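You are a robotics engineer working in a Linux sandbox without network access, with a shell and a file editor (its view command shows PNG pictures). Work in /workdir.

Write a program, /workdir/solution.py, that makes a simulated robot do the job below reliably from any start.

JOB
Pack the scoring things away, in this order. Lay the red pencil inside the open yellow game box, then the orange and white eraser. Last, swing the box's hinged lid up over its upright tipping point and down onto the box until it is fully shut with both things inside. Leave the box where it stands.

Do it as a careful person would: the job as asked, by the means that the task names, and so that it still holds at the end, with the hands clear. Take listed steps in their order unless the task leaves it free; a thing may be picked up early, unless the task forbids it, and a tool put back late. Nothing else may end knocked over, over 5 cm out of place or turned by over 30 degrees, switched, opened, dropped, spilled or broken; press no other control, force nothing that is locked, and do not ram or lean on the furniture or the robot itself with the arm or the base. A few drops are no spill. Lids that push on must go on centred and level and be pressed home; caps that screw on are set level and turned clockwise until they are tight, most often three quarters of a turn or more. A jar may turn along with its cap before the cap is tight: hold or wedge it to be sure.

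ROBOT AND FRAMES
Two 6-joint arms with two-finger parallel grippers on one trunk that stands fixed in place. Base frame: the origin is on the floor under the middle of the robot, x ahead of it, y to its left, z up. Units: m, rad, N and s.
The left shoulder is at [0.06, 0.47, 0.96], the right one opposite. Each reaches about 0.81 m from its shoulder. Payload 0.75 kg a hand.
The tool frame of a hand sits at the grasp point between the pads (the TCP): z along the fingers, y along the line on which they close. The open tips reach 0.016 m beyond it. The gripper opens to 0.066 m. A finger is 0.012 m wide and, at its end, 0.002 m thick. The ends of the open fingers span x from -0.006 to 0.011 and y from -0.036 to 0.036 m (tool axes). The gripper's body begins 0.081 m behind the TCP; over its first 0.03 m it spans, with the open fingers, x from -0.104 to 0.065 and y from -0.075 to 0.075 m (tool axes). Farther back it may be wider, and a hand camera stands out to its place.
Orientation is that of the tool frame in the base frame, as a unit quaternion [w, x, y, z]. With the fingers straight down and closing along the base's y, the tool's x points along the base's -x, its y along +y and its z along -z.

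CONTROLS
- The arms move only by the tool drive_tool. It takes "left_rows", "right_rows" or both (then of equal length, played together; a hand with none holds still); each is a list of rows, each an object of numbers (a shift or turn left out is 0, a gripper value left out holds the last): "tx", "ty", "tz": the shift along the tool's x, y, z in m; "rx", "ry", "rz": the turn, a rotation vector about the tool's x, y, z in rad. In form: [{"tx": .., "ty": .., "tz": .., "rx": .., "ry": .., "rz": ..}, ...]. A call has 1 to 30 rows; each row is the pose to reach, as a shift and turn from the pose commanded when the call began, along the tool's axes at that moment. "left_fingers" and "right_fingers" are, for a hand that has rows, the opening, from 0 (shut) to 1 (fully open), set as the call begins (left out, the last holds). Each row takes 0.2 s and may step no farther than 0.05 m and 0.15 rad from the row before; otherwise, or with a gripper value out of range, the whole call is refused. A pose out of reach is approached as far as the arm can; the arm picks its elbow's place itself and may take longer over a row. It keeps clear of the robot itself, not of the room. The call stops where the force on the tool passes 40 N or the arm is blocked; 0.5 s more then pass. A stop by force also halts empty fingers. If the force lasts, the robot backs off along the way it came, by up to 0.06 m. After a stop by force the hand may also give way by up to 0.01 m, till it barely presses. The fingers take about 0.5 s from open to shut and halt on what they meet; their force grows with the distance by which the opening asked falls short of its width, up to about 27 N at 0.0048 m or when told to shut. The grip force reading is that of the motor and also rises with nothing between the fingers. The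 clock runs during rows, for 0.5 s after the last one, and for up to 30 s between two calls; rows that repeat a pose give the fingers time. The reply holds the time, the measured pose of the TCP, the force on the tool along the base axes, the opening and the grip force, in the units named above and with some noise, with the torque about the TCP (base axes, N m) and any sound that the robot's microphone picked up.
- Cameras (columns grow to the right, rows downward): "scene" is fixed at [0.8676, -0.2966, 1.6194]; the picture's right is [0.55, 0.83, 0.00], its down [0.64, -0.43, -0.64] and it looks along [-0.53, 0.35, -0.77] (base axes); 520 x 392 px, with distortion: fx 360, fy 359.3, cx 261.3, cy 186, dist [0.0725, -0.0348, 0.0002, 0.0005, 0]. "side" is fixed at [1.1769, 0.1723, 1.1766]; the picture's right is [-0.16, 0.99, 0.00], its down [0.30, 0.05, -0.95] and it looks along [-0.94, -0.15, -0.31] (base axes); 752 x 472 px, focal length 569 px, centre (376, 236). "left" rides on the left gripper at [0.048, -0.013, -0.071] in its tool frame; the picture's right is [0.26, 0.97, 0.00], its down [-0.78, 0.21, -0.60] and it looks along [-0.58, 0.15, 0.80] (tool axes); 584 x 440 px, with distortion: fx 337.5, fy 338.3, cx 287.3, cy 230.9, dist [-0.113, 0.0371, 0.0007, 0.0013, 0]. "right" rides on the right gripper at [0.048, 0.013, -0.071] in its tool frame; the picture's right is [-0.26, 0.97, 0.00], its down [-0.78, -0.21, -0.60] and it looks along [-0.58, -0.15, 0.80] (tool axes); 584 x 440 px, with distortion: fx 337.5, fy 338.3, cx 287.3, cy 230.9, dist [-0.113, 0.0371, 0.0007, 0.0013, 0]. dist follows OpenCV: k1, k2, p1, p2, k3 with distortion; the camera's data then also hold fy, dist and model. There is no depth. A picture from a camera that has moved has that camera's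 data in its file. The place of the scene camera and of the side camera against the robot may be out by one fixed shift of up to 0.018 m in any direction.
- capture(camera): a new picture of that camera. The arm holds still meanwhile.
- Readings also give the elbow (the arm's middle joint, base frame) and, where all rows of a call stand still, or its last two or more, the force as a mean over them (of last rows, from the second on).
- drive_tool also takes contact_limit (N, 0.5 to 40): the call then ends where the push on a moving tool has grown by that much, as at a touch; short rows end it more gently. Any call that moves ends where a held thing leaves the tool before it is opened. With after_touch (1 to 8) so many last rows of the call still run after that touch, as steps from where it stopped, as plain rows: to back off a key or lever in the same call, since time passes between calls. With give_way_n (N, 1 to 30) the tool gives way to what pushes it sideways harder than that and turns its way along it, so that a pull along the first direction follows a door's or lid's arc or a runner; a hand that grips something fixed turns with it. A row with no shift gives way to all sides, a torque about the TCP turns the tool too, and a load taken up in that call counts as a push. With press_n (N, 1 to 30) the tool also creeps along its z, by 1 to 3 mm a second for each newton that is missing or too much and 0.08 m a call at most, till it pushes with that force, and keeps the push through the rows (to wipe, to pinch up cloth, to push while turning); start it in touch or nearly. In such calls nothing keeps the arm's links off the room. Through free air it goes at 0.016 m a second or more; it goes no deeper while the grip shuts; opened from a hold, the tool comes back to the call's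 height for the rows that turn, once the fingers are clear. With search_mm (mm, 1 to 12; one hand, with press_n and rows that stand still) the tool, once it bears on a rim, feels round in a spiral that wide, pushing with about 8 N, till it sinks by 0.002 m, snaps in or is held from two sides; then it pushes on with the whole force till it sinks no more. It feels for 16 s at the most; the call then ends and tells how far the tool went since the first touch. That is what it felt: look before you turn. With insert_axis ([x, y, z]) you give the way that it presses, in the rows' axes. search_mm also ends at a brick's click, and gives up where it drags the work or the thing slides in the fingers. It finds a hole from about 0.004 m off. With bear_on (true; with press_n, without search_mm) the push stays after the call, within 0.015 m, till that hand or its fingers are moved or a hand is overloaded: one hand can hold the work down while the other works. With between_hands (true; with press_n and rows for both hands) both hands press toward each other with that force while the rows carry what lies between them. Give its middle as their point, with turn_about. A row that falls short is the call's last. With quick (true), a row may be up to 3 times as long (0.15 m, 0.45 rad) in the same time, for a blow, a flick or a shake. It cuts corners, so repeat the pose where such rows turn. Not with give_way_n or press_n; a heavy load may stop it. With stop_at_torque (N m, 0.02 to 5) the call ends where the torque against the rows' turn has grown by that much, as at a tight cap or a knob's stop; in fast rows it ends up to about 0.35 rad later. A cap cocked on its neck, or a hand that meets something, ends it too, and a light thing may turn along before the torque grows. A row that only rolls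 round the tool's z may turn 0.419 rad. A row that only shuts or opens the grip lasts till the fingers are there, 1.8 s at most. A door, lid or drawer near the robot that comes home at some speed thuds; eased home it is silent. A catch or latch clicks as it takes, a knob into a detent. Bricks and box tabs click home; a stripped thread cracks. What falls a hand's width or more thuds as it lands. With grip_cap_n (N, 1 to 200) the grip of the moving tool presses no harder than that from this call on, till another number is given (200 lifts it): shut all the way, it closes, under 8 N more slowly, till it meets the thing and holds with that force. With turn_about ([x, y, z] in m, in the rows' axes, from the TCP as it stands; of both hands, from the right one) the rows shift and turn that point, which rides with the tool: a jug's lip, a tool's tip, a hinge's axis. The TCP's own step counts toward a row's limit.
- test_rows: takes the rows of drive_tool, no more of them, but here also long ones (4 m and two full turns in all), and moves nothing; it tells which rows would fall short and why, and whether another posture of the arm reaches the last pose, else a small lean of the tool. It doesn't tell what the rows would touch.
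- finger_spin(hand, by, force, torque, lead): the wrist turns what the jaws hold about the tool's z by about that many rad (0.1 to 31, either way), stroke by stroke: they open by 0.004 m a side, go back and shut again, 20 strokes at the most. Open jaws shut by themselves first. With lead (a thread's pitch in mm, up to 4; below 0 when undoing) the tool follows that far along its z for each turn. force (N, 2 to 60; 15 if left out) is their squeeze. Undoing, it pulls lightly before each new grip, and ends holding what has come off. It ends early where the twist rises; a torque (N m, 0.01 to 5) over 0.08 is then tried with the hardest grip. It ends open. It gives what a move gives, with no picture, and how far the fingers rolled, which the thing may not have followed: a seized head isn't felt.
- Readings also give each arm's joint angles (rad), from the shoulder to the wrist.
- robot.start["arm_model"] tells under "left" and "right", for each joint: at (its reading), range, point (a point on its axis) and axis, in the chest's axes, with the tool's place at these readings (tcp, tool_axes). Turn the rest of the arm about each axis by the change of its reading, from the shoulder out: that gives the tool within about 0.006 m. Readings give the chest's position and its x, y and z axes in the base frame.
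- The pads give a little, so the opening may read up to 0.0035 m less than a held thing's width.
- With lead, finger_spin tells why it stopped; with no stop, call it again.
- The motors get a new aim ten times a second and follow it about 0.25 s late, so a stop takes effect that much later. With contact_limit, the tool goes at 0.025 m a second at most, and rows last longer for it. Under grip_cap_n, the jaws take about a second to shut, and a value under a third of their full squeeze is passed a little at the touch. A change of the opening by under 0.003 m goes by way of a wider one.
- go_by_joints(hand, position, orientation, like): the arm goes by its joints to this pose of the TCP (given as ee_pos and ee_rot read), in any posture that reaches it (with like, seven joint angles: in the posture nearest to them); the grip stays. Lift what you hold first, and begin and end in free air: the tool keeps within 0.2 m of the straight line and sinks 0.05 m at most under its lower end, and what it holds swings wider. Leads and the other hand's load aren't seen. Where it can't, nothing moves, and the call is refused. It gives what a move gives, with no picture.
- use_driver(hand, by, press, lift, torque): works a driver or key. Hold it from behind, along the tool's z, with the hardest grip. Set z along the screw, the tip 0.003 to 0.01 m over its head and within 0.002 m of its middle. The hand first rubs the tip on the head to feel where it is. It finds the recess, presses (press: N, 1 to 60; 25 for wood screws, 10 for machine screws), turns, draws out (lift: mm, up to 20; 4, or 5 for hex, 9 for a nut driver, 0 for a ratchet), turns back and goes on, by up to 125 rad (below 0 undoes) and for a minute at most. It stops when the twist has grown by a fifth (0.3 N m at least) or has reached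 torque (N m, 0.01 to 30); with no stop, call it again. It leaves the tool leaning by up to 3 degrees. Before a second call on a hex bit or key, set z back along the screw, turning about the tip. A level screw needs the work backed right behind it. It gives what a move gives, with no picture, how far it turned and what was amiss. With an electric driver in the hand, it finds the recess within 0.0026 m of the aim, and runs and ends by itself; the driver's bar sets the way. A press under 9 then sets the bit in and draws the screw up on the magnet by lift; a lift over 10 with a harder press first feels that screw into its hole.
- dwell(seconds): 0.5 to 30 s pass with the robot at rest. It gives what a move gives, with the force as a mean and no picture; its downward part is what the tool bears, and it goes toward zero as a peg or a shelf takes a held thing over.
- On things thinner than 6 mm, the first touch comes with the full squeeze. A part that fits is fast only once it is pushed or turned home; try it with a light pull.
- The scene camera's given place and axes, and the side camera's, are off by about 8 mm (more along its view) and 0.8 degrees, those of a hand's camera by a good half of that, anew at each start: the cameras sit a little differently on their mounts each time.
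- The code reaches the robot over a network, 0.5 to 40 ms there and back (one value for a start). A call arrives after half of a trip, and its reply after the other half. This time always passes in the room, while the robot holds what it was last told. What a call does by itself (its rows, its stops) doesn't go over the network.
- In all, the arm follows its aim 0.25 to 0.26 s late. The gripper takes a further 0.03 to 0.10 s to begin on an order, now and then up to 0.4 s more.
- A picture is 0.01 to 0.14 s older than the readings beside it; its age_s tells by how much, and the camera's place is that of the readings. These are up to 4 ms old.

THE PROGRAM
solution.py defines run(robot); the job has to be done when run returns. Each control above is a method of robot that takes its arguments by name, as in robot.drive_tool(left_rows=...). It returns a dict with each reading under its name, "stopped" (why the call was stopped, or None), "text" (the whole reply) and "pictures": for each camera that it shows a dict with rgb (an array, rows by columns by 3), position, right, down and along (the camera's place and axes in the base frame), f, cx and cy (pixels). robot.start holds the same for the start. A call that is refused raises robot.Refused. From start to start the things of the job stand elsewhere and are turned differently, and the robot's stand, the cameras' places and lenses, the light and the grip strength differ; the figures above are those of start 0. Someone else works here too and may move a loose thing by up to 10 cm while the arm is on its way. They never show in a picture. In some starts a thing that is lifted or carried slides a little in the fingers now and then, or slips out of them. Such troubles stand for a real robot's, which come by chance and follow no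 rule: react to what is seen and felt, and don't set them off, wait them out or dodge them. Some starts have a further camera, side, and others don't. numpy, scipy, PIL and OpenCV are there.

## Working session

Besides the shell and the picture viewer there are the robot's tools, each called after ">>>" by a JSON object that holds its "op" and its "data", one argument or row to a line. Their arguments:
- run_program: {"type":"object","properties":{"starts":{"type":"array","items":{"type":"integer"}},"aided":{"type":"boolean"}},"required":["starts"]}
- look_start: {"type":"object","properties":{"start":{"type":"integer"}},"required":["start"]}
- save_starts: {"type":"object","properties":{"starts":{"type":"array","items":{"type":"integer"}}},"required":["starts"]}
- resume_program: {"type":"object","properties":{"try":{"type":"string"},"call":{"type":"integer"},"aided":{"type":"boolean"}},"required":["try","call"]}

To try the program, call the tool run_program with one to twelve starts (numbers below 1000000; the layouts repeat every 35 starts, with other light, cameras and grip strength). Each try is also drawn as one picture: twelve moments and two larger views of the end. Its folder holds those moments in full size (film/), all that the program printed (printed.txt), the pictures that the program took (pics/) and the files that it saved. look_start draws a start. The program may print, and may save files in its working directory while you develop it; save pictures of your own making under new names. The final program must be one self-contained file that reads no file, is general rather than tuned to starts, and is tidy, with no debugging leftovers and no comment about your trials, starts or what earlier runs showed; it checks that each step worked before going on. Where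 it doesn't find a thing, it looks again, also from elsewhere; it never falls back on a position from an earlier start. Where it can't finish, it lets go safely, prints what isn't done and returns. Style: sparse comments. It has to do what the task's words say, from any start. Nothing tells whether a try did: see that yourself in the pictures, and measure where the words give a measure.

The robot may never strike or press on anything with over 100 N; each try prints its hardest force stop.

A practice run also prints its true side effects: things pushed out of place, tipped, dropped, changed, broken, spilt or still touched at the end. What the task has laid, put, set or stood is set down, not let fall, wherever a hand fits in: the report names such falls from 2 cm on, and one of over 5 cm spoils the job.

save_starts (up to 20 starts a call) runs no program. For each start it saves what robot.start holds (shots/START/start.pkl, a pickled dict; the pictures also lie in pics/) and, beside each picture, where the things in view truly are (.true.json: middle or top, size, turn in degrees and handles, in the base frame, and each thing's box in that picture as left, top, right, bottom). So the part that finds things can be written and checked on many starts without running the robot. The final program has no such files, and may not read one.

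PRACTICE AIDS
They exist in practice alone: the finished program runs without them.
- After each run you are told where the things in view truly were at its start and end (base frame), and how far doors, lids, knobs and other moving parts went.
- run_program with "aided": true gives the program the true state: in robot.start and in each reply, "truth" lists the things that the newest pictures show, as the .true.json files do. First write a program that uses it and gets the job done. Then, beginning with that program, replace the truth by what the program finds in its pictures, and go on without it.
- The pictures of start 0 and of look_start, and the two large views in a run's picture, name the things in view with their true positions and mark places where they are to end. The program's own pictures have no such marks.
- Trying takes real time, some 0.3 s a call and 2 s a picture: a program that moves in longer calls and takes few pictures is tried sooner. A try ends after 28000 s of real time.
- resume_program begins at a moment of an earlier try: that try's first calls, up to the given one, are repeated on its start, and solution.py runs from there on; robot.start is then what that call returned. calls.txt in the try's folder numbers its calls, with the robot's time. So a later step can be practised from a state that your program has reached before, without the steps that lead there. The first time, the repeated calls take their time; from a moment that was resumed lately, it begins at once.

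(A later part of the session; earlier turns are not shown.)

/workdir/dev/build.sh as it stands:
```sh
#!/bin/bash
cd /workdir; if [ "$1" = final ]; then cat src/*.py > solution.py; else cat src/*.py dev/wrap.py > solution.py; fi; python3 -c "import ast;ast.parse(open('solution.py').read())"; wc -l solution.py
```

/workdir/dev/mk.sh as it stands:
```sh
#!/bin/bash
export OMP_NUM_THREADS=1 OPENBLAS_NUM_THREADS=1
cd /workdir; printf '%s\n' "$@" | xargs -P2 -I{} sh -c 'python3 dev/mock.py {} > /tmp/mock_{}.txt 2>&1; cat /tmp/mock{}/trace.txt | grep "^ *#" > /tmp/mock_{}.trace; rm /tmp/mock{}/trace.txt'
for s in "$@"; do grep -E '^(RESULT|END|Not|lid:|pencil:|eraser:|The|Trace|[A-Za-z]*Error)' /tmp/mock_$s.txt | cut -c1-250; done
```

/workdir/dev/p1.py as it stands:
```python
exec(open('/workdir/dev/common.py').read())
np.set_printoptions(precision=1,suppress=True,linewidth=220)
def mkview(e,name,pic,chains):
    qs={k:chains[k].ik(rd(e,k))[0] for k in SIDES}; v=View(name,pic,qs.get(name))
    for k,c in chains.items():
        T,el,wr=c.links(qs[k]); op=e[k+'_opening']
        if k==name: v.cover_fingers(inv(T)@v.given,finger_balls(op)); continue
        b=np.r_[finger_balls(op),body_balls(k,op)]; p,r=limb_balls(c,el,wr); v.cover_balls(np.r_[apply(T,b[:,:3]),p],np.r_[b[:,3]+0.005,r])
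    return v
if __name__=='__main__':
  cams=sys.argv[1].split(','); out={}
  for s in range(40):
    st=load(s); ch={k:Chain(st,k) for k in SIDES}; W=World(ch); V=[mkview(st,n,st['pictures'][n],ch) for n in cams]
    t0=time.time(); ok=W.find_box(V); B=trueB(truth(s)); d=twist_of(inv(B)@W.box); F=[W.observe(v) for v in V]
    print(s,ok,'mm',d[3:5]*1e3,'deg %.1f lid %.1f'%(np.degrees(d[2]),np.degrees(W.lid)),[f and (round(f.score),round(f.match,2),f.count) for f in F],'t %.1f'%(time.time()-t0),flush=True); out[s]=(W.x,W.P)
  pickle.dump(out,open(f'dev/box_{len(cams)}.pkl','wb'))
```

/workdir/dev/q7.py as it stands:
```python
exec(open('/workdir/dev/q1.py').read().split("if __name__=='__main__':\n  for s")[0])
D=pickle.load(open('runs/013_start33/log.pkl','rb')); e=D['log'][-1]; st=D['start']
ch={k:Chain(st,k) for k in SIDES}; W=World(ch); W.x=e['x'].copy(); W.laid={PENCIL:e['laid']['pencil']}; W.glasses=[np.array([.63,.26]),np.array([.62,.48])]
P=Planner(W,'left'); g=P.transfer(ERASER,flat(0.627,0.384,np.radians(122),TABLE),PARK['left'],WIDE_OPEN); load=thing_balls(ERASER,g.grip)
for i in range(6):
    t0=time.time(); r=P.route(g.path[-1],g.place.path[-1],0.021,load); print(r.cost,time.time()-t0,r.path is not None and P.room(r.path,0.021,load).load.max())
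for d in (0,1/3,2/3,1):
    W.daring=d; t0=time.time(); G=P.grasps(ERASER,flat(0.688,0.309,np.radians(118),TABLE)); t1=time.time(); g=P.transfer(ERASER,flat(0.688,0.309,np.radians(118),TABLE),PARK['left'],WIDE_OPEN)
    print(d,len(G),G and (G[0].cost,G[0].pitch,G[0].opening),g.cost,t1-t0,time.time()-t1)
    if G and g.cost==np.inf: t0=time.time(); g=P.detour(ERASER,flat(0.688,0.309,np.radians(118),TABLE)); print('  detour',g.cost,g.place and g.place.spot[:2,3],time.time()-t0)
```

```bash
cd /workdir; cat src/m_arm.py; cat src/n_job.py
```

```text
class Setback(Exception):
    """A step did not work; it may be tried again."""


class Arm:
    """Moves one arm along joint paths, aiming ahead of its sag and friction."""

    def __init__(self, robot, readings, world, side):
        self.robot, self.readings, self.world, self.side = robot, readings, world, side
        self.chain, self.plan = world.chains[side], Planner(world, side)
        self.home = np.array([0.3 * SIDES[side], -0.34, 1.585, 0, 1.6, 0])
        self.way, q = np.zeros(6), self.read_joints()
        self.aim = self.chain.fk(q + 0.45 * self.lead(q))

    def get(self, name):
        return self.readings[f"{self.side}_{name}"]

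    def read_pose(self):
        w, x, y, z = self.get("ee_rot")
        return pose(Rotation.from_quat([x, y, z, w]).as_matrix(), self.get("ee_pos"))

    def read_joints(self):
        q = self.chain.from_reading(self.get("joint angles"))
        return self.chain.ik(self.read_pose())[0] if q[4] > 0.1 else q

    def joints(self):
        return self.read_joints() + self.world.offsets(self.side)

    def tool(self):
        return self.chain.fk(self.joints())

    def tip_height(self):
        balls = finger_balls(self.get("opening"))
        return (apply(self.tool(), balls[:, :3])[:, 2] - balls[:, 3]).min()

    def lead(self, q):
        load = self.chain.gravity(q)
        friction = np.array([2.6, 7, 8, 3, 3.6, 3.6]) + np.array([0, 1.65, 0, 0, 0, 0]) * load
        return 1e-3 * (0.9 * friction * self.way - np.array([0, 3.15, 1.9, 11, 3, 0]) * load)

    def send(self, aims, opening=None):
        options = {} if opening is None else {f"{self.side}_fingers": float(min(opening / MAX_GAP, 1))}
        for batch in (aims[i:i + 30] for i in range(0, len(aims), 30)):
            rows = [dict(zip(("tx", "ty", "tz", "rx", "ry", "rz"), map(float, np.r_[D[:3, 3], rotvec(D[:3, :3])])))
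                    for D in inv(self.aim) @ np.array(batch)]
            reply = self.robot.drive_tool(**{f"{self.side}_rows": rows}, **options)
            self.readings.update(reply)
            self.aim = batch[-1]
            if reply["stopped"] or gap(self.aim, self.read_pose())[0] > 0.05:
                self.aim = self.read_pose()
                raise Setback(reply["stopped"] or f"the {self.side} arm fell short")

    def follow(self, path, pace=0.012, opening=None):
        """Runs through postures at so many metres a row (one number, or one for each posture)."""
        Q = np.vstack([self.read_joints(), path - self.world.offsets(self.side)])
        shifts = np.linalg.norm(np.diff(self.chain.fk(Q)[:, :3, 3], axis=0), axis=1)
        rows = np.r_[0, np.cumsum(np.maximum(shifts, np.abs(np.diff(Q, axis=0)).max(1) / 3.5) / pace + 1e-9)]
        speeds = np.r_[1, np.full(int(rows[-1]), 2), 1]
        at = np.cumsum(speeds) / speeds.sum() * rows[-1]
        aims, before = [self.aim], Q[0]
        for q in np.stack([np.interp(at, rows, c) for c in Q.T], 1):
            turned = np.abs(q - before) > 0.0015
            self.way, before = np.where(turned, np.sign(q - before), self.way), np.where(turned, q, before)
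            aim = self.chain.fk(q + self.lead(q))
            parts = int(max(np.divide(gap(aims[-1], aim), [0.048, 0.145]))) + 1
            aims += list(between(aims[-1], aim, np.arange(1, parts + 1) / parts))
        self.send(aims[1:] + aims[-1:], opening)

    def line(self, T, pace=0.012):
        self.follow(self.chain.ik(between(self.tool(), T, np.linspace(0, 1, 6)[1:]))[0], pace)

    def route(self, goal, load=NO_LOAD):
        return self.plan.route(self.joints(), goal, self.get("opening"), load)

    def go(self, goal):
        self.take(self.route(goal).path)

    def take(self, path, load=NO_LOAD):
        if path is None:
            raise Setback(f"the {self.side} arm has no free path")
        room = self.plan.room(path, self.get("opening"), load)
        self.follow(path, 0.014 + 0.026 * ramp(np.minimum(room.spare, room.tips - 0.025), 0.005, 0.07))

    def park(self):
        if travel(self.joints(), self.home) > 0.05:
            self.go(self.home)

    def fingers(self, opening, rows=2):
        self.send([self.aim] * rows, opening)

    def touch_down(self, floor, press=0.0, relief=8.0):
        """Lowers the hand in short steps until it bears on something, then eases off. Returns the height reached."""
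        heights, forces = [], []
        while self.tip_height() > floor - 0.014 and len(heights) < 40:
            self.send([shifted(self.aim, -0.002 * UP)] * 2)
            heights.append(self.read_pose()[2, 3])
            forces.append(self.get("ft_force")[2])
            for n, sunk, rise in ((1, 0.0004, 4.5), (2, 0.0015, 3.5), (3, 0.0015, 3.5), (4, 0.0015, 1.5)):
                if len(heights) > n and heights[-n - 1] - heights[-1] < sunk and forces[-1] - forces[-n - 1] > rise + press:
                    height = self.tip_height()
                    self.ease(min(forces[-n - 2:]) - relief)
                    return height
        raise Setback("the hand met nothing under it")

    def ease(self, force):
        """Aims higher until the force reads no more than this or the hand lifts; friction keeps up the push till then."""
        height = self.read_pose()[2, 3]
        for _ in range(4):
            excess = self.get("ft_force")[2] - force
            if excess < 2.5 or self.read_pose()[2, 3] > height + 0.0004:
                break
            self.send([shifted(self.aim, np.clip(excess / 3000, 0.002, 0.007) * UP)] * 2)


Held = namedtuple("Held", "arm kind grip origin")


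def attempt(step, *args):
    try:
        step(*args)
    except Setback as trouble:
        print(trouble)


class Job:
    def __init__(self, robot):
        self.robot, self.readings = robot, dict(robot.start)
        self.world = World({side: Chain(robot.start, side) for side in SIDES})
        self.arms = {side: Arm(robot, self.readings, self.world, side) for side in SIDES}
        self.views = {name: self.masked(name, pic) for name, pic in robot.start["pictures"].items()}
        self.lenses = dict(self.views)
        self.cells = level_grid(np.array([0.5, 0, TABLE + 0.005]), (0.27, 0.54), 0.045).reshape(-1, 3)
        self.last_seen, self.mirages, self.held = {}, [], None

    def masked(self, name, pic):
        view = View(name, pic, self.arms[name].read_joints() if name in SIDES else None)
        for side, arm in self.arms.items():
            (T, elbow, wrist), opening = arm.chain.links(arm.read_joints()), arm.get("opening")
            if side == name:
                view.cover_fingers(inv(T) @ view.given, finger_balls(opening))
            else:
                hand = np.r_[finger_balls(opening), body_balls(side, opening)]
                limbs, thick = limb_balls(arm.chain, elbow, wrist)
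                view.cover_balls(np.r_[apply(T, hand[:, :3]), limbs], np.r_[hand[:, 3] + 0.005, thick])
        return view

    def picture(self, name):
        self.views[name] = self.masked(name, self.robot.capture(camera=name)["pictures"][name])
        return self.views[name]

    def fixed_pictures(self):
        return [self.picture(name) for name in self.views if name not in SIDES]

    def use(self, side):
        for other, arm in self.arms.items():
            if other != side:
                arm.park()
        return self.arms.get(side)

    def box_marks(self):
        return apply(self.world.box, box_outline(self.world.lid, 3)[0] + 0.006 * UP)

    def take_in(self, view):
        fit = self.world.observe(view)
        note_glasses(self.world, view)
        return fit

    def survey(self):
        """The fixed cameras' pictures; the box is found anew if they do not show it as it was."""
        views = self.fixed_pictures()
        if not any([self.take_in(view) for view in views]):
            self.world.find_lid(views) or self.world.find_box(views)
        return views

    def box_moved(self):
        before = self.box_marks()
        self.survey()
        return np.linalg.norm(self.box_marks() - before, axis=1).mean() > 0.015

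    def hemmed_in(self, text):
        self.world.daring = min(self.world.daring + 1 / 3, 1)
        return Setback(text)

    def look(self, targets, weights, reach, side=None, eyes=()):
        """Takes a hand's picture that shows the targets, and some of the box to tie it to."""
        marks = self.box_marks()
        targets, weights = np.r_[targets, marks], np.r_[weights / np.sum(weights), np.full(len(marks), 0.4 / len(marks))]
        options = {s: arm.plan.vantage(self.lenses[s], arm.joints(), targets, weights, reach, eyes)
                   for s, arm in self.arms.items() if side in (s, None)}
        side = max(options, key=lambda s: options[s][1] + 0.3 * SIDES[s] * np.average(targets[:, 1], weights=weights))
        if options[side][0] is None:
            raise Setback("there is no place to look from")
        arm = self.use(side)
        arm.go(options[side][0])
        if arm.get("opening") < MAX_GAP - 0.004:
            arm.fingers(MAX_GAP)
        view = self.picture(side)
        self.take_in(view)
        return view

    def look_at(self, kind, thing, eyes):
        ends = apply(thing, [[x * kind.size[0] / 2, 0, 0.008] for x in np.linspace(-1.2, 1.2, 7)])
        a = np.linspace(0, 2 * np.pi, 10, endpoint=False)
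        around = thing[:3, 3] + np.c_[0.13 * np.cos(a), 0.13 * np.sin(a), 0 * a + 0.04]
        return self.look(np.r_[ends, around], np.r_[np.full(7, 1.0), np.full(10, 0.2)], (0.22, 0.36), eyes=eyes)

    def find_box(self):
        for arm in self.arms.values():
            arm.follow(arm.home[None], 0.04)
        if self.world.find_box(self.fixed_pictures()):
            return
        for turn in (0.9, 1.3):
            for side, arm in self.arms.items():
                arm.follow(arm.home[None] - [turn * SIDES[side], 0, 0, 0, 0, 0], 0.04)
                view = self.picture(side)
                arm.follow(arm.home[None], 0.04)
                if self.world.find_box([view] + self.fixed_pictures()):
                    return
        raise Setback("the box is not in sight")

    def believed(self, kind, view):
        """The picture's sightings, less trusted out of reach and where a closer look showed nothing."""
        found = []
        for s in sightings(self.world, view, kind):
            doubt = 0.2 * sum(k == kind and gap(T, s.pose)[0] < 0.04 for k, T in self.mirages)
            far = min(np.linalg.norm(arm.chain.shoulder[:2] - s.pose[:2, 3]) for arm in self.arms.values())
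            found.append(s._replace(score=s.score - doubt - ramp(far, 0.72, 0.85) - ramp(s.pose[0, 3], 0.22, 0.18)))
        return sorted((s for s in found if s.score > 0.3), key=lambda s: -s.score)

    def locate(self, kind):
        """Finds the thing and confirms it from close by; None if it is nowhere in sight."""
        unseen = np.exp(-4 * np.abs(inside_by(self.cells, self.world.box) + 0.08))
        leads = [Sighting(self.last_seen[kind], 0.7, 1)] if kind in self.last_seen else []
        eyes, surveyed = [], False
        for _ in range(9):
            if not leads and not surveyed:
                self.use(None)
                surveyed = True
                for view in self.survey():
                    unseen *= 1 - 0.9 * sight(self.world, view, self.cells, view.T) ** 0.25
                    leads = merged(leads + self.believed(kind, view))
            lead = leads[0] if leads else None
            view = self.look_at(kind, lead.pose, eyes) if lead else self.look(self.cells, unseen ** 2, (0.28, 0.45))
            eyes.append(view.T[:3, 3])
            unseen *= 1 - 0.9 * sight(self.world, view, self.cells, view.T) ** 0.5
            found = self.believed(kind, view)
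            for s in found[:1]:
                expected = lead and gap(s.pose, lead.pose)[0] < 0.05
                if s.seen > 0.7 and s.score > (0.35 if expected else 0.65) and gap(s.pose, view.T)[0] < 0.46:
                    self.last_seen[kind] = s.pose
                    return s.pose
            leads = merged(found + [s._replace(score=min(s.score, 1.2) - 0.45 * (s is lead)) for s in leads])
        return None

    def depth_in_tray(self, kind, thing):
        ends = apply(thing, [[x * (kind.size[0] / 2 - 0.008), 0, 0] for x in (-1, 1)])
        return inside_by(ends, self.world.box).min()

    def other_rest(self):
        return PROPPED if self.world.lid > LEANING else WIDE_OPEN

    def choose(self, kind, thing, swings):
        """The next move's cost, side and grasp; with no grasp, the lid has to be swung to its other rest first."""
        lid, other, effort = self.world.lid, self.other_rest(), 1.8 * (1 + swings)
        ways = [(0, True, lambda arm: arm.plan.transfer(kind, thing, arm.joints(), lid))]
        if self.depth_in_tray(kind, thing) < 0 or lid < LEANING:
            ways += [(effort, False, lambda arm: arm.plan.transfer(kind, thing, arm.joints(), other))]
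        if self.depth_in_tray(kind, thing) < 0:
            ways += [(3, True, lambda arm: arm.plan.detour(kind, thing)),
                     (effort + 6, False, lambda arm: (arm.plan.grasps(kind, thing, other) + [Grasp(np.inf)])[0])]
        best = np.inf, None, None
        for extra, at_once, plan in ways:
            for side, arm in self.arms.items():
                if extra * 1.6 < best[0]:
                    grasp = plan(arm)
                    if grasp.cost + extra < best[0]:
                        best = grasp.cost + extra, side, grasp if at_once else None
        return best

    def pick(self, arm, kind, thing, grasp):
        """Pinches the thing after a last look from just above it, and lifts it."""
        arm.fingers(grasp.opening, 1)
        arm.go(grasp.path[-1])
        view = self.picture(arm.side)
        self.take_in(view)
        near = sightings(self.world, view, kind, thing[:3, 3], (0.17, 0.17))
        if not near:
            self.mirages.append((kind, thing))
            raise Setback(f"the {kind.name} is not under the hand")
        self.last_seen[kind] = near[0].pose
        D = inv(thing) @ near[0].pose
        along, across, turn = D[0, 3], D[1, 3], wrap(2 * np.arctan2(D[1, 0], D[0, 0])) / 2
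        if abs(along) > 0.035 or abs(across) > 0.022 or abs(turn) > 0.4:
            raise Setback(f"the {kind.name} has moved")
        line = thing @ flat(along if kind.orange else 0, across, turn, 0) @ inv(thing) @ arm.chain.fk(grasp.path)
        (path,), (cost,) = arm.plan.rate_lines(line[None], grasp.opening, margin=0.002)
        if cost == np.inf or arm.plan.room(grasp.place.path, kind.size[1], thing_balls(kind, grasp.grip)).spare.min() < -0.008:
            raise Setback(f"there is too little room for the {kind.name}")
        arm.follow(path[-1:])
        arm.follow(path[:0:-1], 0.008)
        self.settle(arm, thing[2, 3])
        arm.fingers(0, 4)
        if not kind.held[0] < arm.get("opening") < kind.held[1]:
            arm.fingers(grasp.opening)
            raise Setback(f"the fingers missed the {kind.name}")
        self.held = Held(arm, kind, grasp.grip, Place(0, path, near[0].pose))
        arm.follow(path[1:], 0.008)

    def settle(self, arm, floor):
        height = arm.touch_down(floor)
        if abs(height - floor) < 0.007:
            self.world.correct(self.world.tip_slope(arm.side, arm.joints())[2:], np.array([floor - height]), 0.002)
        return height - floor

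    def lay(self, planned):
        """Takes the held thing to the tray, or to the planned spot outside, and sets it down. Returns whether it is the tray."""
        arm, kind, grip, _ = self.held
        if inside_by(planned.spot[:3, 3], self.world.box) < 0:
            self.carry(planned)
            self.set_down(planned)
            return False
        for _ in range(3):
            place = arm.plan.place(kind, grip, arm.joints(), later=ERASER if kind is PENCIL else None)
            if place.cost == np.inf or (self.world.lid < LEANING and arm.route(place.path[-1], thing_balls(kind, grip)).cost > LONG_WAY):
                place = planned
            if place is None:
                break
            self.carry(place)
            if not self.box_moved():
                self.set_down(place)
                return True
            planned = None
        raise Setback("the box has moved")

    def check_hold(self):
        arm, kind, grip, _ = self.held
        if arm.get("opening") < kind.held[0]:
            T, self.held = arm.tool() @ grip, None
            self.last_seen[kind] = flat(*T[:2, 3], np.arctan2(T[1, 0], T[0, 0]), ground(self.world, T[:2, 3]))
            raise Setback(f"the {kind.name} slipped out")

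    def carry(self, place):
        self.check_hold()
        arm, load = self.held.arm, thing_balls(self.held.kind, self.held.grip)
        arm.take(arm.route(place.path[-1], load).path, load)
        self.check_hold()

    def set_down(self, place):
        arm = self.held.arm
        arm.line(shifted(arm.chain.fk(place.path[0]), 0.013 * UP), 0.01)
        self.check_hold()
        self.last_seen[self.held.kind] = place.spot
        self.release(place.spot[2, 3])

    def release(self, floor):
        arm = self.held.arm
        arm.touch_down(floor, relief=20)
        self.check_hold()
        self.held, lift = None, abs(arm.tool()[2, 1]) * RELEASE / 2
        arm.send([shifted(arm.aim, lift * UP)] * 3, arm.get("opening") + RELEASE + 0.002)
        self.rise(arm)

    def rise(self, arm):
        """Lifts the fingers clear of the table, straight up or back along themselves."""
        T, height = arm.tool(), TABLE + HOVER + 0.01 - arm.tip_height()
        if height > 0.005:
            ends = [shifted(T, height * way) for way in (UP, T[:3, 2] / min(T[2, 2], -0.5))]
            spare = arm.plan.room(arm.chain.ik(np.array(ends))[0], arm.get("opening")).spare
            arm.line(ends[int(spare[1] > spare[0] + 0.003 and spare[0] < 0.01)])

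    def put_back(self):
        self.check_hold()
        self.rise(self.held.arm)
        origin = self.held.origin
        self.carry(origin)
        self.set_down(origin)

    def put_down_here(self):
        arm = self.held.arm
        arm.line(shifted(arm.tool(), -0.005 * UP), 0.004)
        self.release(ground(self.world, arm.tool()[:3, 3]))

    def recover(self):
        """Sets down what a hand holds and draws the fingers up."""
        for remedy in (self.put_back, self.put_down_here):
            if self.held:
                attempt(remedy)
        for arm in self.arms.values():
            attempt(self.rise, arm)

    def pack(self, kind):
        """Lays the thing in the tray and sees it lie there. One that fell in, or lies at a wall, is laid anew if it can be."""
        laid, searches, swings = False, 0, 0
        for left in range(16, -1, -1):
            try:
                thing = self.locate(kind)
                if thing is None:
                    searches += 1
                    self.mirages.clear()
                    if searches == 3:
                        break
                    self.swing(self.other_rest())
                    continue
                depth = self.depth_in_tray(kind, thing)
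                settled = (laid and depth > 0.012) or (left < 4 and depth > 0)
                cost, side, grasp = (np.inf, None, None) if settled else self.choose(kind, thing, swings)
                if cost == np.inf and depth > -0.002:
                    self.world.laid[kind] = thing
                    return
                if cost == np.inf:
                    raise self.hemmed_in(f"no hand can get at the {kind.name}")
                if grasp is None:
                    swings += 1
                    self.swing(self.other_rest())
                elif left:
                    self.pick(self.use(side), kind, thing, grasp)
                    laid, swings = False, 0
                    laid = self.lay(grasp.place)
                    self.world.daring = 0.0
            except Setback as trouble:
                print(f"{kind.name}: {trouble}")
                self.recover()
                if self.held:
                    break
        raise Setback(f"the {kind.name} is not in the box")

    def best_swing(self, end):
        plans = {side: arm.plan.swing(min(self.world.lid, WIDE_OPEN), end) for side, arm in self.arms.items()}
        side = min(plans, key=lambda s: plans[s].cost)
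        return side, plans[side]

    def swing(self, end):
        """Leads the lid to an angle (0: down to the rim) with the open fingers astride its side edge."""
        side, plan = self.best_swing(end)
        if plan.cost < np.inf:
            hand = apply(self.world.box @ fork(plan.edge, plan.flip, *plan.steps[[0, -1]].T)[0], [[0, 0, 0], [0, 0, -0.1], [0, 0, -0.2]])
            under = np.c_[hand.reshape(-1, 3)[:, :2], np.full(6, TABLE + 0.05)]
            targets = np.r_[under, self.box_marks()]
            self.look(targets, np.r_[np.full(6, 4), np.ones(len(targets) - 6)], (0.35, 0.5), side)
            side, plan = self.best_swing(end)
        if plan.cost == np.inf:
            raise self.hemmed_in("no hand can lead the lid")
        arm, steps = self.use(side), plan.steps

        def at(step, **options):
            T, opening = fork(plan.edge, plan.flip, *np.transpose(step), **options)
            return arm.chain.ik(self.world.box @ T)[0], np.max(opening)

        arm.fingers(at(steps[0])[1] + 0.012, 1)
        arm.go(at(steps[0], out=np.array(1.0))[0])
        if not self.take_in(self.picture(side)) and self.box_moved():
            raise Setback("the box has moved")
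        steps[0, 0] = self.world.lid
        arm.follow(at(steps[0], out=np.ones(1))[0])
        arm.follow(at(steps[0], out=np.linspace(1, 0, 6))[0], 0.01)
        carry = 1 if not end else -1 if end == PROPPED else 0
        for i in range(0, len(steps) - 1, 3):
            s = np.linspace(i, min(i + 3, len(steps) - 1), 10)
            piece = np.stack([np.interp(s, range(len(steps)), c) for c in steps.T], 1)
            path, opening = at(piece, carry=carry * ramp(s, len(steps) - 3, len(steps) - 1))
            arm.follow(path, 0.016, opening)
            self.world.set_box([3], piece[-1, 0], 0.05)
        if end:
            arm.follow(at(steps[-1:])[0], 0.006, at(steps[-1])[1] + 0.008)
            arm.follow(at(steps[-1], out=np.linspace(0, 1, 6))[0], 0.01)
        else:
            bite = np.r_[np.linspace(BITE, 0, 5), 0, 0]
            last = np.c_[lowest_angle(*steps[-1, 1:], bite), np.tile(steps[-1, 1:], (7, 1))]
            arm.follow(at(last, bite=bite, carry=1, out=np.r_[np.zeros(5), 0.3, 0.6])[0], 0.004)
        self.world.set_box([3], end if end > 1.3 else 0, 0.05)
        self.find_lid()

    def find_lid(self):
        self.world.loosen(0.003, 0.015)
        self.world.find_lid(self.fixed_pictures())

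    def shut(self):
        for _ in range(5):
            try:
                if self.world.lid > 0.25:
                    ends = (0, PROPPED, 0.25, 0.35, 0.5) if self.world.lid > LEANING else (0, 0.25, 0.35, 0.5)
                    self.swing(next((end for end in ends if self.best_swing(end)[1].cost < np.inf), 0))
                elif self.press():
                    return
            except Setback as trouble:
                print(f"lid: {trouble}")
                self.recover()
                self.find_lid()
        raise Setback("the lid is not shut")

    def press(self):
        """Presses the lid home. Returns whether it then looks shut."""
        spots = {side: arm.plan.press(arm.joints()) for side, arm in self.arms.items()}
        side = min(spots, key=lambda s: spots[s].cost)
        if spots[side].cost == np.inf:
            raise Setback("no hand reaches the lid")
        arm, path = self.use(side), spots[side].path
        arm.go(path[-1])
        arm.fingers(0, 1)
        arm.follow(path[::-1], 0.008)
        height = arm.touch_down(TABLE + HINGE_Z, 2) - TABLE - HINGE_Z
        arm.follow(path, 0.015)
        arm.fingers(MAX_GAP, 1)
        self.world.loosen(lid=0.03)
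        self.look(self.box_marks(), np.ones(len(self.box_marks())), (0.3, 0.42), side)
        return height < 0.008 and self.world.lid < 0.03


def run(robot):
    job = Job(robot)
    steps = [("finding the box", job.find_box), ("the pencil", lambda: job.pack(PENCIL)),
             ("the eraser", lambda: job.pack(ERASER)), ("the lid", job.shut)]
    try:
        while steps:
            steps[0][1]()
            steps.pop(0)
    except (Setback, robot.Refused) as trouble:
        print(f"Not done: {', '.join(name for name, _ in steps)} ({trouble}).")
    try:
        job.recover()
        job.use(None)
    except (Setback, robot.Refused) as trouble:
        print(f"The hands are not parked ({trouble}).")
```

```bash
cd /workdir; export OMP_NUM_THREADS=1; sed -i 's/W.glasses=\[np.array(\[.63,.26\]),np.array(\[.62,.48\])\]/W.glasses=[np.array([.63,.26])]/' dev/q7.py; timeout 550 python3 dev/q7.py; cat dev/q1.py; cat dev/wrap.py
```

```text
2.0138828987303703 1.8241291046142578 0.12576995216971149
2.005809826658225 1.4723968505859375 0.12767830019088286
1.8871519646546309 1.8621644973754883 0.12822727061880465
1.7307396230381613 1.6362926959991455 0.13500104053059356
1.7465318098903162 1.4013736248016357 0.1326498369111012
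1.6397966176237075 1.4390015602111816 0.13689799615325027
0 0 [] inf 0.025533676147460938 0.024869680404663086
0.3333333333333333 104 (np.float64(2.446280339117056), np.float64(-0.7), np.float64(0.05)) 3.7314612611693496 0.18187785148620605 0.27368974685668945
0.6666666666666666 192 (np.float64(2.0610401290990845), np.float64(-0.7), np.float64(0.05)) 3.338348526970065 0.17335152626037598 0.27802419662475586
1 296 (np.float64(1.7961768079700016), np.float64(-0.7), np.float64(0.05)) 2.997561682690783 0.1774282455444336 0.24197912216186523
exec(open('/workdir/dev/p1.py').read().split("if __name__")[0])
np.set_printoptions(precision=2,suppress=True,linewidth=220)
PARK={k:np.array([0.3*s,-0.34,1.585,0,1.6,0]) for k,s in SIDES.items()}
GL={0:(.67,.3),2:(.69,.31),4:(.58,.3),6:(.73,.14),7:(.62,.27),8:(.73,.14),9:(.67,.29),11:(.57,.31),15:(.68,.39),16:(.67,.19),18:(.63,.35),20:(.63,.36),22:(.64,.45),23:(.62,.35),30:(.59,.3),31:(.63,.37),32:(.63,.25),33:(.63,.26),34:(.67,.3)}
def setup(s):
    st=load(s); t=truth(s); ch={k:Chain(st,k) for k in SIDES}; W=World(ch); B=trueB(t); W.x[:3]=B[0,3],B[1,3],np.arctan2(B[1,0],B[0,0])
    W.glasses=[np.array(GL[s])] if s in GL else []
    th={k:flat(*t[k.name]['centre'][:2],np.radians(t[k.name]['yaw']),TABLE) for k in(PENCIL,ERASER)}
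    return st,W,th,{k:Planner(W,k) for k in SIDES}
if __name__=='__main__':
  for s in range(int(sys.argv[1]),35,2):
    st,W,th,P=setup(s); o=[]; t0=time.time()
    for a,b in((WIDE_OPEN,0),(WIDE_OPEN,PROPPED),(PROPPED,0)):
        r={k:P[k].swing(a,b) for k in SIDES}; o.append(' '.join('%s%.2f'%(k[0],x.cost) if x.cost<np.inf else '  -  ' for k,x in r.items()))
    t1=time.time()
    for kind in(PENCIL,ERASER):
        for lid in(WIDE_OPEN,PROPPED):
            r={k:P[k].transfer(kind,th[kind],PARK[k],lid) for k in SIDES}; o.append(' '.join('%s%.2f'%(k[0],x.cost) if x.cost<np.inf else '  -  ' for k,x in r.items()))
    print(s,' | '.join(o),'t %.1f %.1f'%(t1-t0,time.time()-t1),flush=True)


import os, pickle, sys, threading, time, traceback
_run = run
_print, _trace, _notes = print, [], []
def print(*a, **k):
    l = ' '.join(map(str, a)); _trace.append(l); open('trace.txt', 'a').write(l + '\n')
    if not l.lstrip().startswith('#') or 'stopped' in l or 'short' in l: _print(l[:200], flush=True)
NO_SIDE = lambda st: int(st['pictures']['scene']['rgb'].sum()) % 2 == 0
class Spy:
    def __init__(s, robot):
        s.r, s.start, s.Refused = robot, robot.start, robot.Refused
        s.last = {k: v for k, v in robot.start.items() if k not in ('pictures', 'arm_model')}
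        s.log, s.moves, s.busy, s.job, s.n = [], [], None, None, 0
        threading.Thread(target=s.watch, daemon=True).start()
    def watch(s):
        while True:
            threading.Event().wait(5)
            if s.busy and time.time() - s.busy > 240:
                print('WATCHDOG', flush=True); os._exit(3)
    def call(s, name, **kw):
        s.busy = time.time(); r = getattr(s.r, name)(**kw); s.busy = None; s.n += 1
        s.last.update({k: v for k, v in r.items() if k != 'pictures'}); return r
    def drive_tool(s, **kw):
        r = s.call('drive_tool', **kw); side = 'left' if 'left_rows' in kw else 'right'
        who = [f.name for f in traceback.extract_stack()[-5:-1]]
        s.moves.append(dict(n=s.n, side=side, who=who, rows=len(kw[side + '_rows']), r={k: v for k, v in r.items() if k not in ('pictures', 'text')}, aim=s.job.arms[side].aim.copy(), last=kw[side + '_rows'][-1]))
        for l in r['text'].split('\n'):
            if 'heard' in l or 'short' in l or 'stopped' in l: print('   #%d' % s.n, '/'.join(who), l[:300])
        return r
    def capture(s, camera):
        r = s.call('capture', camera=camera); e = dict(s.last); e['pic'] = dict(r['pictures'][camera]); e['cam'] = camera
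        e['tag'] = '/'.join(f.name for f in traceback.extract_stack()[-5:-2]); e['file'] = 'c%03d.png' % len(s.log); e['n'] = s.n
        W = s.job.world; e['x'], e['P'], e['laid'] = W.x.copy(), W.P.copy(), {k.name: v for k, v in W.laid.items()}
        cv2.imwrite(e['file'], e['pic'].pop('rgb')[:, :, ::-1]); s.log.append(e); return r
def _show(x):
    if isinstance(x, np.ndarray) and x.shape == (4, 4): return '(%.3f %.3f %.3f %.0f)' % (*x[:3, 3], np.degrees(np.arctan2(x[1, 0], x[0, 0])))
    if isinstance(x, Kind): return x.name
    if isinstance(x, Arm): return x.side
    if isinstance(x, View): return x.name
    if isinstance(x, Grasp): return 'grasp(c%.2f pitch %.0f open %.3f %s)' % (x.cost, np.degrees(x.pitch), x.opening, _show(x.place))
    if isinstance(x, Place): return 'place(c%.2f %s)' % (x.cost, _show(x.spot))
    if isinstance(x, Swing): return 'swing(c%.2f e%d f%d %s)' % (x.cost, x.edge, x.flip, '' if x.steps is None else np.round(x.steps[[0, -1]], 2).tolist())
    if isinstance(x, Route): return 'route(c%.2f n%d)' % (x.cost, 0 if x.path is None else len(x.path))
    if isinstance(x, Fit): return 'fit(%.0f %.2f n%d)' % x[:3]
    if isinstance(x, Sighting): return '%s s%.2f v%.2f' % (_show(x.pose), x.score, x.seen)
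    if isinstance(x, (list, tuple)): return '[' + ', '.join(map(_show, x)) + ']'
    if isinstance(x, np.ndarray): return 'arr' if x.size > 8 else str(np.round(x, 3).tolist())
    if isinstance(x, float): return '%.4f' % x
    return str(x)
def run(robot):
    spy = Spy(robot); quiet = [0]
    if NO_SIDE(robot.start): spy.start = dict(robot.start, pictures={k: v for k, v in robot.start['pictures'].items() if k != 'side'})
    print('side', 'side' in robot.start['pictures'], 'used', 'side' in spy.start['pictures'])
    def trace(owner, name, inner=True):
        f = owner[name] if isinstance(owner, dict) else getattr(owner, name); skip = 0 if isinstance(owner, dict) else 1
        def g(*a, **k):
            quiet[0] += not inner
            try: r = f(*a, **k)
            finally: quiet[0] -= not inner
            if not quiet[0]:
                W = spy.job.world; x = ' box %.3f %.3f %.1f lid %.1f c%03d g%s' % (*W.x[:2], *np.degrees(W.x[2:4]), len(spy.log) - 1, [np.round(g[:2], 2).tolist() for g in W.glasses]) if owner is World else ''
                print('#%d t%.0f' % (spy.n, spy.last['time_s']), name, _show([v for v in a[skip:] if not isinstance(v, World)]), '->', _show(r), x, flush=True)
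            return r
        if isinstance(owner, dict): owner[name] = g
        else: setattr(owner, name, g)
    init = Job.__init__
    def keep(self, r): spy.job = self; init(self, r)
    Job.__init__ = keep
    for n in ('locate', 'pick', 'settle', 'lay', 'swing', 'press', 'best_swing', 'believed', 'box_moved'): trace(Job, n, n != 'believed')
    trace(Job, 'choose', False); trace(World, 'observe'); trace(World, 'find_box', False); trace(World, 'find_lid', False)
    trace(Planner, 'place'); trace(Planner, 'aside', False); trace(Arm, 'touch_down'); trace(Arm, 'route'); trace(globals(), 'sightings')
    try: _run(spy)
    except Exception: traceback.print_exc(file=sys.stdout); print(traceback.format_exc())
    print('END t', spy.last['time_s'], 'calls', spy.n, 'pics', len(spy.log), 'cpu %.0f' % time.process_time())
    pickle.dump({'start': {k: v for k, v in robot.start.items() if k != 'pictures'}, 'log': spy.log, 'moves': spy.moves}, open('log.pkl', 'wb'))
```

```bash
cd /workdir; cat dev/mock.py; cat dev/q5.py; ls runs | tail -30; ls runs/013_start33 | head -30
```

```text
exec(open('/workdir/dev/common.py').read())
import copy,os
class Mock:
    class Refused(Exception): pass
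    def __init__(s,n,seed=0):
        s.start=load(n); s.st={k:v for k,v in s.start.items() if k not in('pictures','arm_model')}; t=truth(n); s.B=trueB(t); s.lid=WIDE_OPEN
        s.ch={k:Chain(s.start,k) for k in SIDES}; s.cmd={k:rd(s.st,k) for k in SIDES}; s.T=dict(s.cmd); s.held={}; s.want={k:MAX_GAP for k in SIDES}
        s.th={k:flat(*t[k.name]['centre'][:2],np.radians(t[k.name]['yaw']),TABLE) for k in(PENCIL,ERASER)}
        s.cam={k:View(k,p) for k,p in s.start['pictures'].items()}; s.mount={k:inv(s.cmd[k])@s.cam[k].given for k in SIDES}; s.rng=np.random.default_rng(seed); s.worst={}; s.q={}
    def note(s,k,v):
        if v<s.worst.get(k,9): s.worst[k]=round(float(v),4)
    def drive_tool(s,**kw):
        k='left' if 'left_rows' in kw else 'right'; rows=kw[k+'_rows']; assert 0<len(rows)<=30; prev=np.eye(4); C=s.cmd[k]; c=s.ch[k]
        if k+'_fingers' in kw: assert 0<=kw[k+'_fingers']<=1; s.want[k]=kw[k+'_fingers']*MAX_GAP
        op=s.want[k]
        if k in s.held and op>s.held[k][0].size[1]:
            kind,g=s.held.pop(k); T=s.T[k]@g; z=TABLE+FLOOR*(inside_by(T[:3,3],s.B)>0); s.note('-drop',z-T[2,3]); s.th[kind]=flat(*T[:2,3],np.arctan2(T[1,0],T[0,0]),z)
        for kind,T in s.th.items():
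            b=apply(inv(s.T[k]),thing_balls(kind,T)[:,:3])
            if k not in s.held and op<0.002 and ((abs(b[:,0])<0.015)&(abs(b[:,1])<s.st[k+'_opening']/2)&(abs(b[:,2]-0.01)<0.009)).any(): s.held[k]=kind,inv(s.T[k])@T
        if k in s.held: op=s.held[k][0].size[1]-0.002
        op1,op=op,s.st[k+'_opening']
        for r in rows:
            D=pose(rot(np.array([r['rx'],r['ry'],r['rz']])),[r['tx'],r['ty'],r['tz']]); d,a=gap(prev,D); assert d<=0.05 and a<=0.15,(d,a); prev=D
            q,sl=c.ik(C@D); s.note('slack',sl); g=c.gravity(q); q=q+1e-3*np.array([0,3.15,1.9,11,3,0])*g; fr=1e-3*(np.array([2.6,7,8,3,3.6,3.6])+np.array([0,1.65,0,0,0,0])*g); q=s.q[k]=np.clip(s.q.get(k,q),q-fr,q+fr); goal=c.fk(q)
            for T in between(s.T[k],goal,np.linspace(0,1,7)[1:]):
                op+=np.clip(op1-op,-0.0025,0.0025); fb=finger_balls(op); P=apply(T,fb[:,:3]); ins=inside_by(P,s.B)>0; fl=TABLE+ins*(FLOOR if s.lid>0.01 else HINGE_Z); pen=max(0,(fl-P[:,2]+fb[:,3]).max()); T=shifted(T,pen*UP); P=P+pen*UP
                if s.lid>0.01:
                    dist=lambda a:(slab_distance(P,lid_slabs(s.B,a)[0])-fb[:,3]).min()
                    if dist(s.lid)<0:
                        s.lid=next((a for d in np.arange(0.004,0.3,0.004) for a in(s.lid-d,s.lid+d) if dist(a)>0),s.lid); s.note('-over',WIDE_OPEN-s.lid)
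                    while (0<s.lid<1.2 and dist(s.lid-0.004)>0): s.lid=max(0,s.lid-0.004)
                    while (1.95<s.lid<WIDE_OPEN and dist(s.lid+0.004)>0): s.lid=min(WIDE_OPEN,s.lid+0.004)
                    s.note('tipwall',(wall_distance(P,s.B)-fb[:,3]).min())
                b=body_balls(k,op); _,el,wr=c.links(q); lb,lr=limb_balls(c,el,wr); PB=np.r_[apply(T,b[:,:3]),lb]; R=np.r_[b[:,3],lr]
                s.note('body',(np.min([wall_distance(PB,s.B),PB[:,2]-TABLE]+[slab_distance(PB,x) for x in lid_slabs(s.B,s.lid)+[STAND]],0)-R).min())
                if k in s.held:
                    lb=thing_balls(s.held[k][0],T@s.held[k][1]); s.note('load',(np.min([wall_distance(lb[:,:3],s.B)]+[slab_distance(lb[:,:3],x) for x in lid_slabs(s.B,s.lid)],0)-lb[:,3]).min()); s.note('-carry',TABLE-(T@s.held[k][1])[2,3])
            s.T[k]=T
        op=op1; s.cmd[k]=C@D; x,y,z,w=Rotation.from_matrix(T[:3,:3]).as_quat(); q=c.ik(T)[0]*c.sign
        if k in s.held: s.th[s.held[k][0]]=T@s.held[k][1]
        s.st.update({k+'_ee_pos':T[:3,3].tolist(),k+'_ee_rot':[w,x,y,z],k+'_joint angles':np.insert(q,2,0).tolist(),k+'_opening':op,k+'_grasp_force':25. if s.want[k]<0.002 else 0.,k+'_ft_force':[0,0,5+1800*pen],'time_s':s.st['time_s']+0.2*len(rows)+0.5,'stopped':None,'text':'','lid':s.lid})
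        return dict(s.st)
    def capture(s,camera):
        v=s.cam[camera]; T=s.T[camera]@s.mount[camera] if camera in SIDES else v.given
        if not hasattr(v,'rays'):
            g=np.stack(np.meshgrid(np.arange(v.w),np.arange(v.h)),-1).reshape(-1,1,2).astype(np.float32)
            v.rays=np.c_[cv2.undistortPoints(g,np.array([[v.f[0],0,v.c[0]],[0,v.f[1],v.c[1]],[0,0,1]]),v.dist)[:,0],np.ones(len(g))].astype(np.float32)
        S=[(slab(np.eye(4),[0.2,-1,0.7],[1.1,1,TABLE]),(190,190,195)),(STAND,(60,60,60)),(slab(s.B,[0,-.1,0],[.28,.1,FLOOR]),(225,185,80))]
        S+=[(x,(200,160,30)) for x in wall_slabs(s.B)+lid_slabs(s.B,s.lid)]
        S+=[(slab(s.th[PENCIL],[-.085,-.0037,0],[.073,.0037,.007]),(170,40,35)),(slab(s.th[ERASER],[-.02,-.011,0],[.02,.011,.012]),(230,120,50)),(slab(s.th[ERASER],[-.025,-.0105,0],[.037,.0105,.0115]),(230,230,230))]
        depth=np.full(len(v.rays),9,np.float32); im=np.full((len(v.rays),3),90.)
        for (M,h),col in S:
            o=apply(inv(M),T[:3,3]).astype(np.float32); d=(M[:3,:3].T@T[:3,:3]).astype(np.float32)@v.rays.T+1e-12; h=h.astype(np.float32)
            a,b=(-h-o)[:,None]/d,(h-o)[:,None]/d; lo=np.minimum(a,b); e=lo.max(0); hit=(e<np.maximum(a,b).min(0))&(e>0)&(e<depth); depth[hit]=e[hit]
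            im[hit]=np.array(col)*(0.65+0.35*np.abs(np.array([.4,.15,.9])@M[:3,:3]))[lo[:,hit].argmax(0)][:,None]
        im=blur(im.reshape(v.h,v.w,3),0.7)+s.rng.normal(size=(v.h,v.w,3))*1.5
        p=dict(s.start['pictures'][camera]); p.update(rgb=np.clip(im,0,255).astype(np.uint8),position=T[:3,3].tolist(),right=T[:3,0].tolist(),down=T[:3,1].tolist(),along=T[:3,2].tolist())
        return {'pictures':{camera:p},'stopped':None,'text':''}
    def report(s):
        return 'lid %.1f'%np.degrees(s.lid),{k.name:round(float(inside_by(thing_balls(k,T)[:,:3],s.B).min()),3) for k,T in s.th.items()},s.worst
if __name__=='__main__':
    exec(open('/workdir/dev/wrap.py').read()); n=int(sys.argv[1]); os.makedirs(f'/tmp/mock{n}',exist_ok=True); os.chdir(f'/tmp/mock{n}')
    m=Mock(n); run(m); print('RESULT',n,*m.report())
exec(open('/workdir/dev/q1.py').read().split("if __name__=='__main__':\n  for s")[0])
rng=np.random.default_rng(int(sys.argv[1])); n=0; res={}
for s in range(int(sys.argv[1]),35,2):
    st,W,th,P=setup(s)
    for kind in(PENCIL,ERASER):
        for j in range(4):
            a=rng.uniform(0,6.283); d=rng.uniform(0.06,0.1); T=shifted(th[kind],d*np.array([np.cos(a),np.sin(a),0])); b=thing_balls(kind,T)[:,:3]
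            ins=inside_by(b,W.box).max()
            if ins>-0.01 or T[0,3]<0.29: continue
            far=min(np.linalg.norm(p.chain.shoulder[:2]-T[:2,3]) for p in P.values()); best=(np.inf,)
            for lid in(WIDE_OPEN,PROPPED):
                for k,p in P.items():
                    g=p.grasps(kind,T,lid)
                    if g and g[0].cost<best[0]: best=(g[0].cost,lid,k,g[0])
                if best[0]<np.inf: break
            n+=1
            if best[0]>2.2: print(s,kind.name,T[:2,3],'far %.3f wall %.3f'%(far,-ins),'NONE' if best[0]==np.inf else 'c%.2f lid %.0f %s pitch %.0f open %.3f'%(best[0],np.degrees(best[1]),best[2],np.degrees(best[3].pitch),best[3].opening),flush=True)
print(n)
008_start23
010_start12
011_start0
011_start29
011_start33
011_start7
012_start0
012_start33
012_start36
012_start45
012_start48
012_start49
012_start51
012_start52
012_start53
012_start55
012_start59
012_start67
013_start11
013_start15
013_start19
013_start2
013_start3
013_start33
013_start4
013_start45
013_start5
013_start6
013_start8
013_start9
c000.png
c001.png
c002.png
c003.png
c004.png
c005.png
c006.png
c007.png
c008.png
c009.png
c010.png
c011.png
c012.png
c013.png
c014.png
c015.png
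c016.png
c017.png
c018.png
c019.png
c020.png
c021.png
c022.png
c023.png
c024.png
c025.png
c026.png
c027.png
c028.png
c029.png
```

```bash
cd /workdir; dev/build.sh; timeout 570 dev/mk.sh 33 10 20 13 7 21
```

```text
1643 solution.py
END t 283.1999999999999 calls 187 pics 33 cpu 67
RESULT 33 lid 0.0 {'pencil': 0.044, 'eraser': 0.051} {'slack': 0.1566, 'tipwall': 0.0043, 'body': 0.0079, 'load': 0.008, '-carry': -0.0531, '-drop': -0.0042, '-over': 0.004}
END t 190.50000000000017 calls 116 pics 15 cpu 26
RESULT 10 lid 0.6 {'pencil': 0.035, 'eraser': 0.035} {'slack': 0.1149, 'tipwall': 0.0001, 'body': 0.024, 'load': 0.0033, '-carry': -0.1053, '-drop': 0.0006, '-over': 0.004}
END t 293.4999999999999 calls 192 pics 33 cpu 61
RESULT 20 lid 0.6 {'pencil': 0.049, 'eraser': 0.045} {'slack': 0.0357, 'tipwall': 0.0001, 'body': 0.0185, '-over': 0.004, 'load': 0.0141, '-carry': -0.0951, '-drop': -0.0036}
END t 316.5999999999998 calls 194 pics 28 cpu 53
RESULT 13 lid 0.0 {'pencil': 0.047, 'eraser': 0.062} {'slack': 0.1552, 'tipwall': 0.0029, 'body': 0.0109, '-over': 0.004, 'load': 0.0107, '-carry': -0.0559, '-drop': -0.0014}
END t 302.29999999999984 calls 188 pics 27 cpu 48
RESULT 7 lid 0.0 {'pencil': 0.045, 'eraser': 0.044} {'slack': 0.1635, 'tipwall': 0.0073, 'body': 0.0145, 'load': 0.0044, '-carry': -0.0533, '-drop': -0.0038, '-over': 0.004}
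END t 170.60000000000014 calls 121 pics 21 cpu 29
RESULT 21 lid 0.0 {'pencil': 0.038, 'eraser': 0.057} {'slack': 0.0755, 'tipwall': 0.0058, 'body': 0.0313, 'load': 0.0092, '-carry': -0.0488, '-drop': 0.0004, '-over': 0.008}
```

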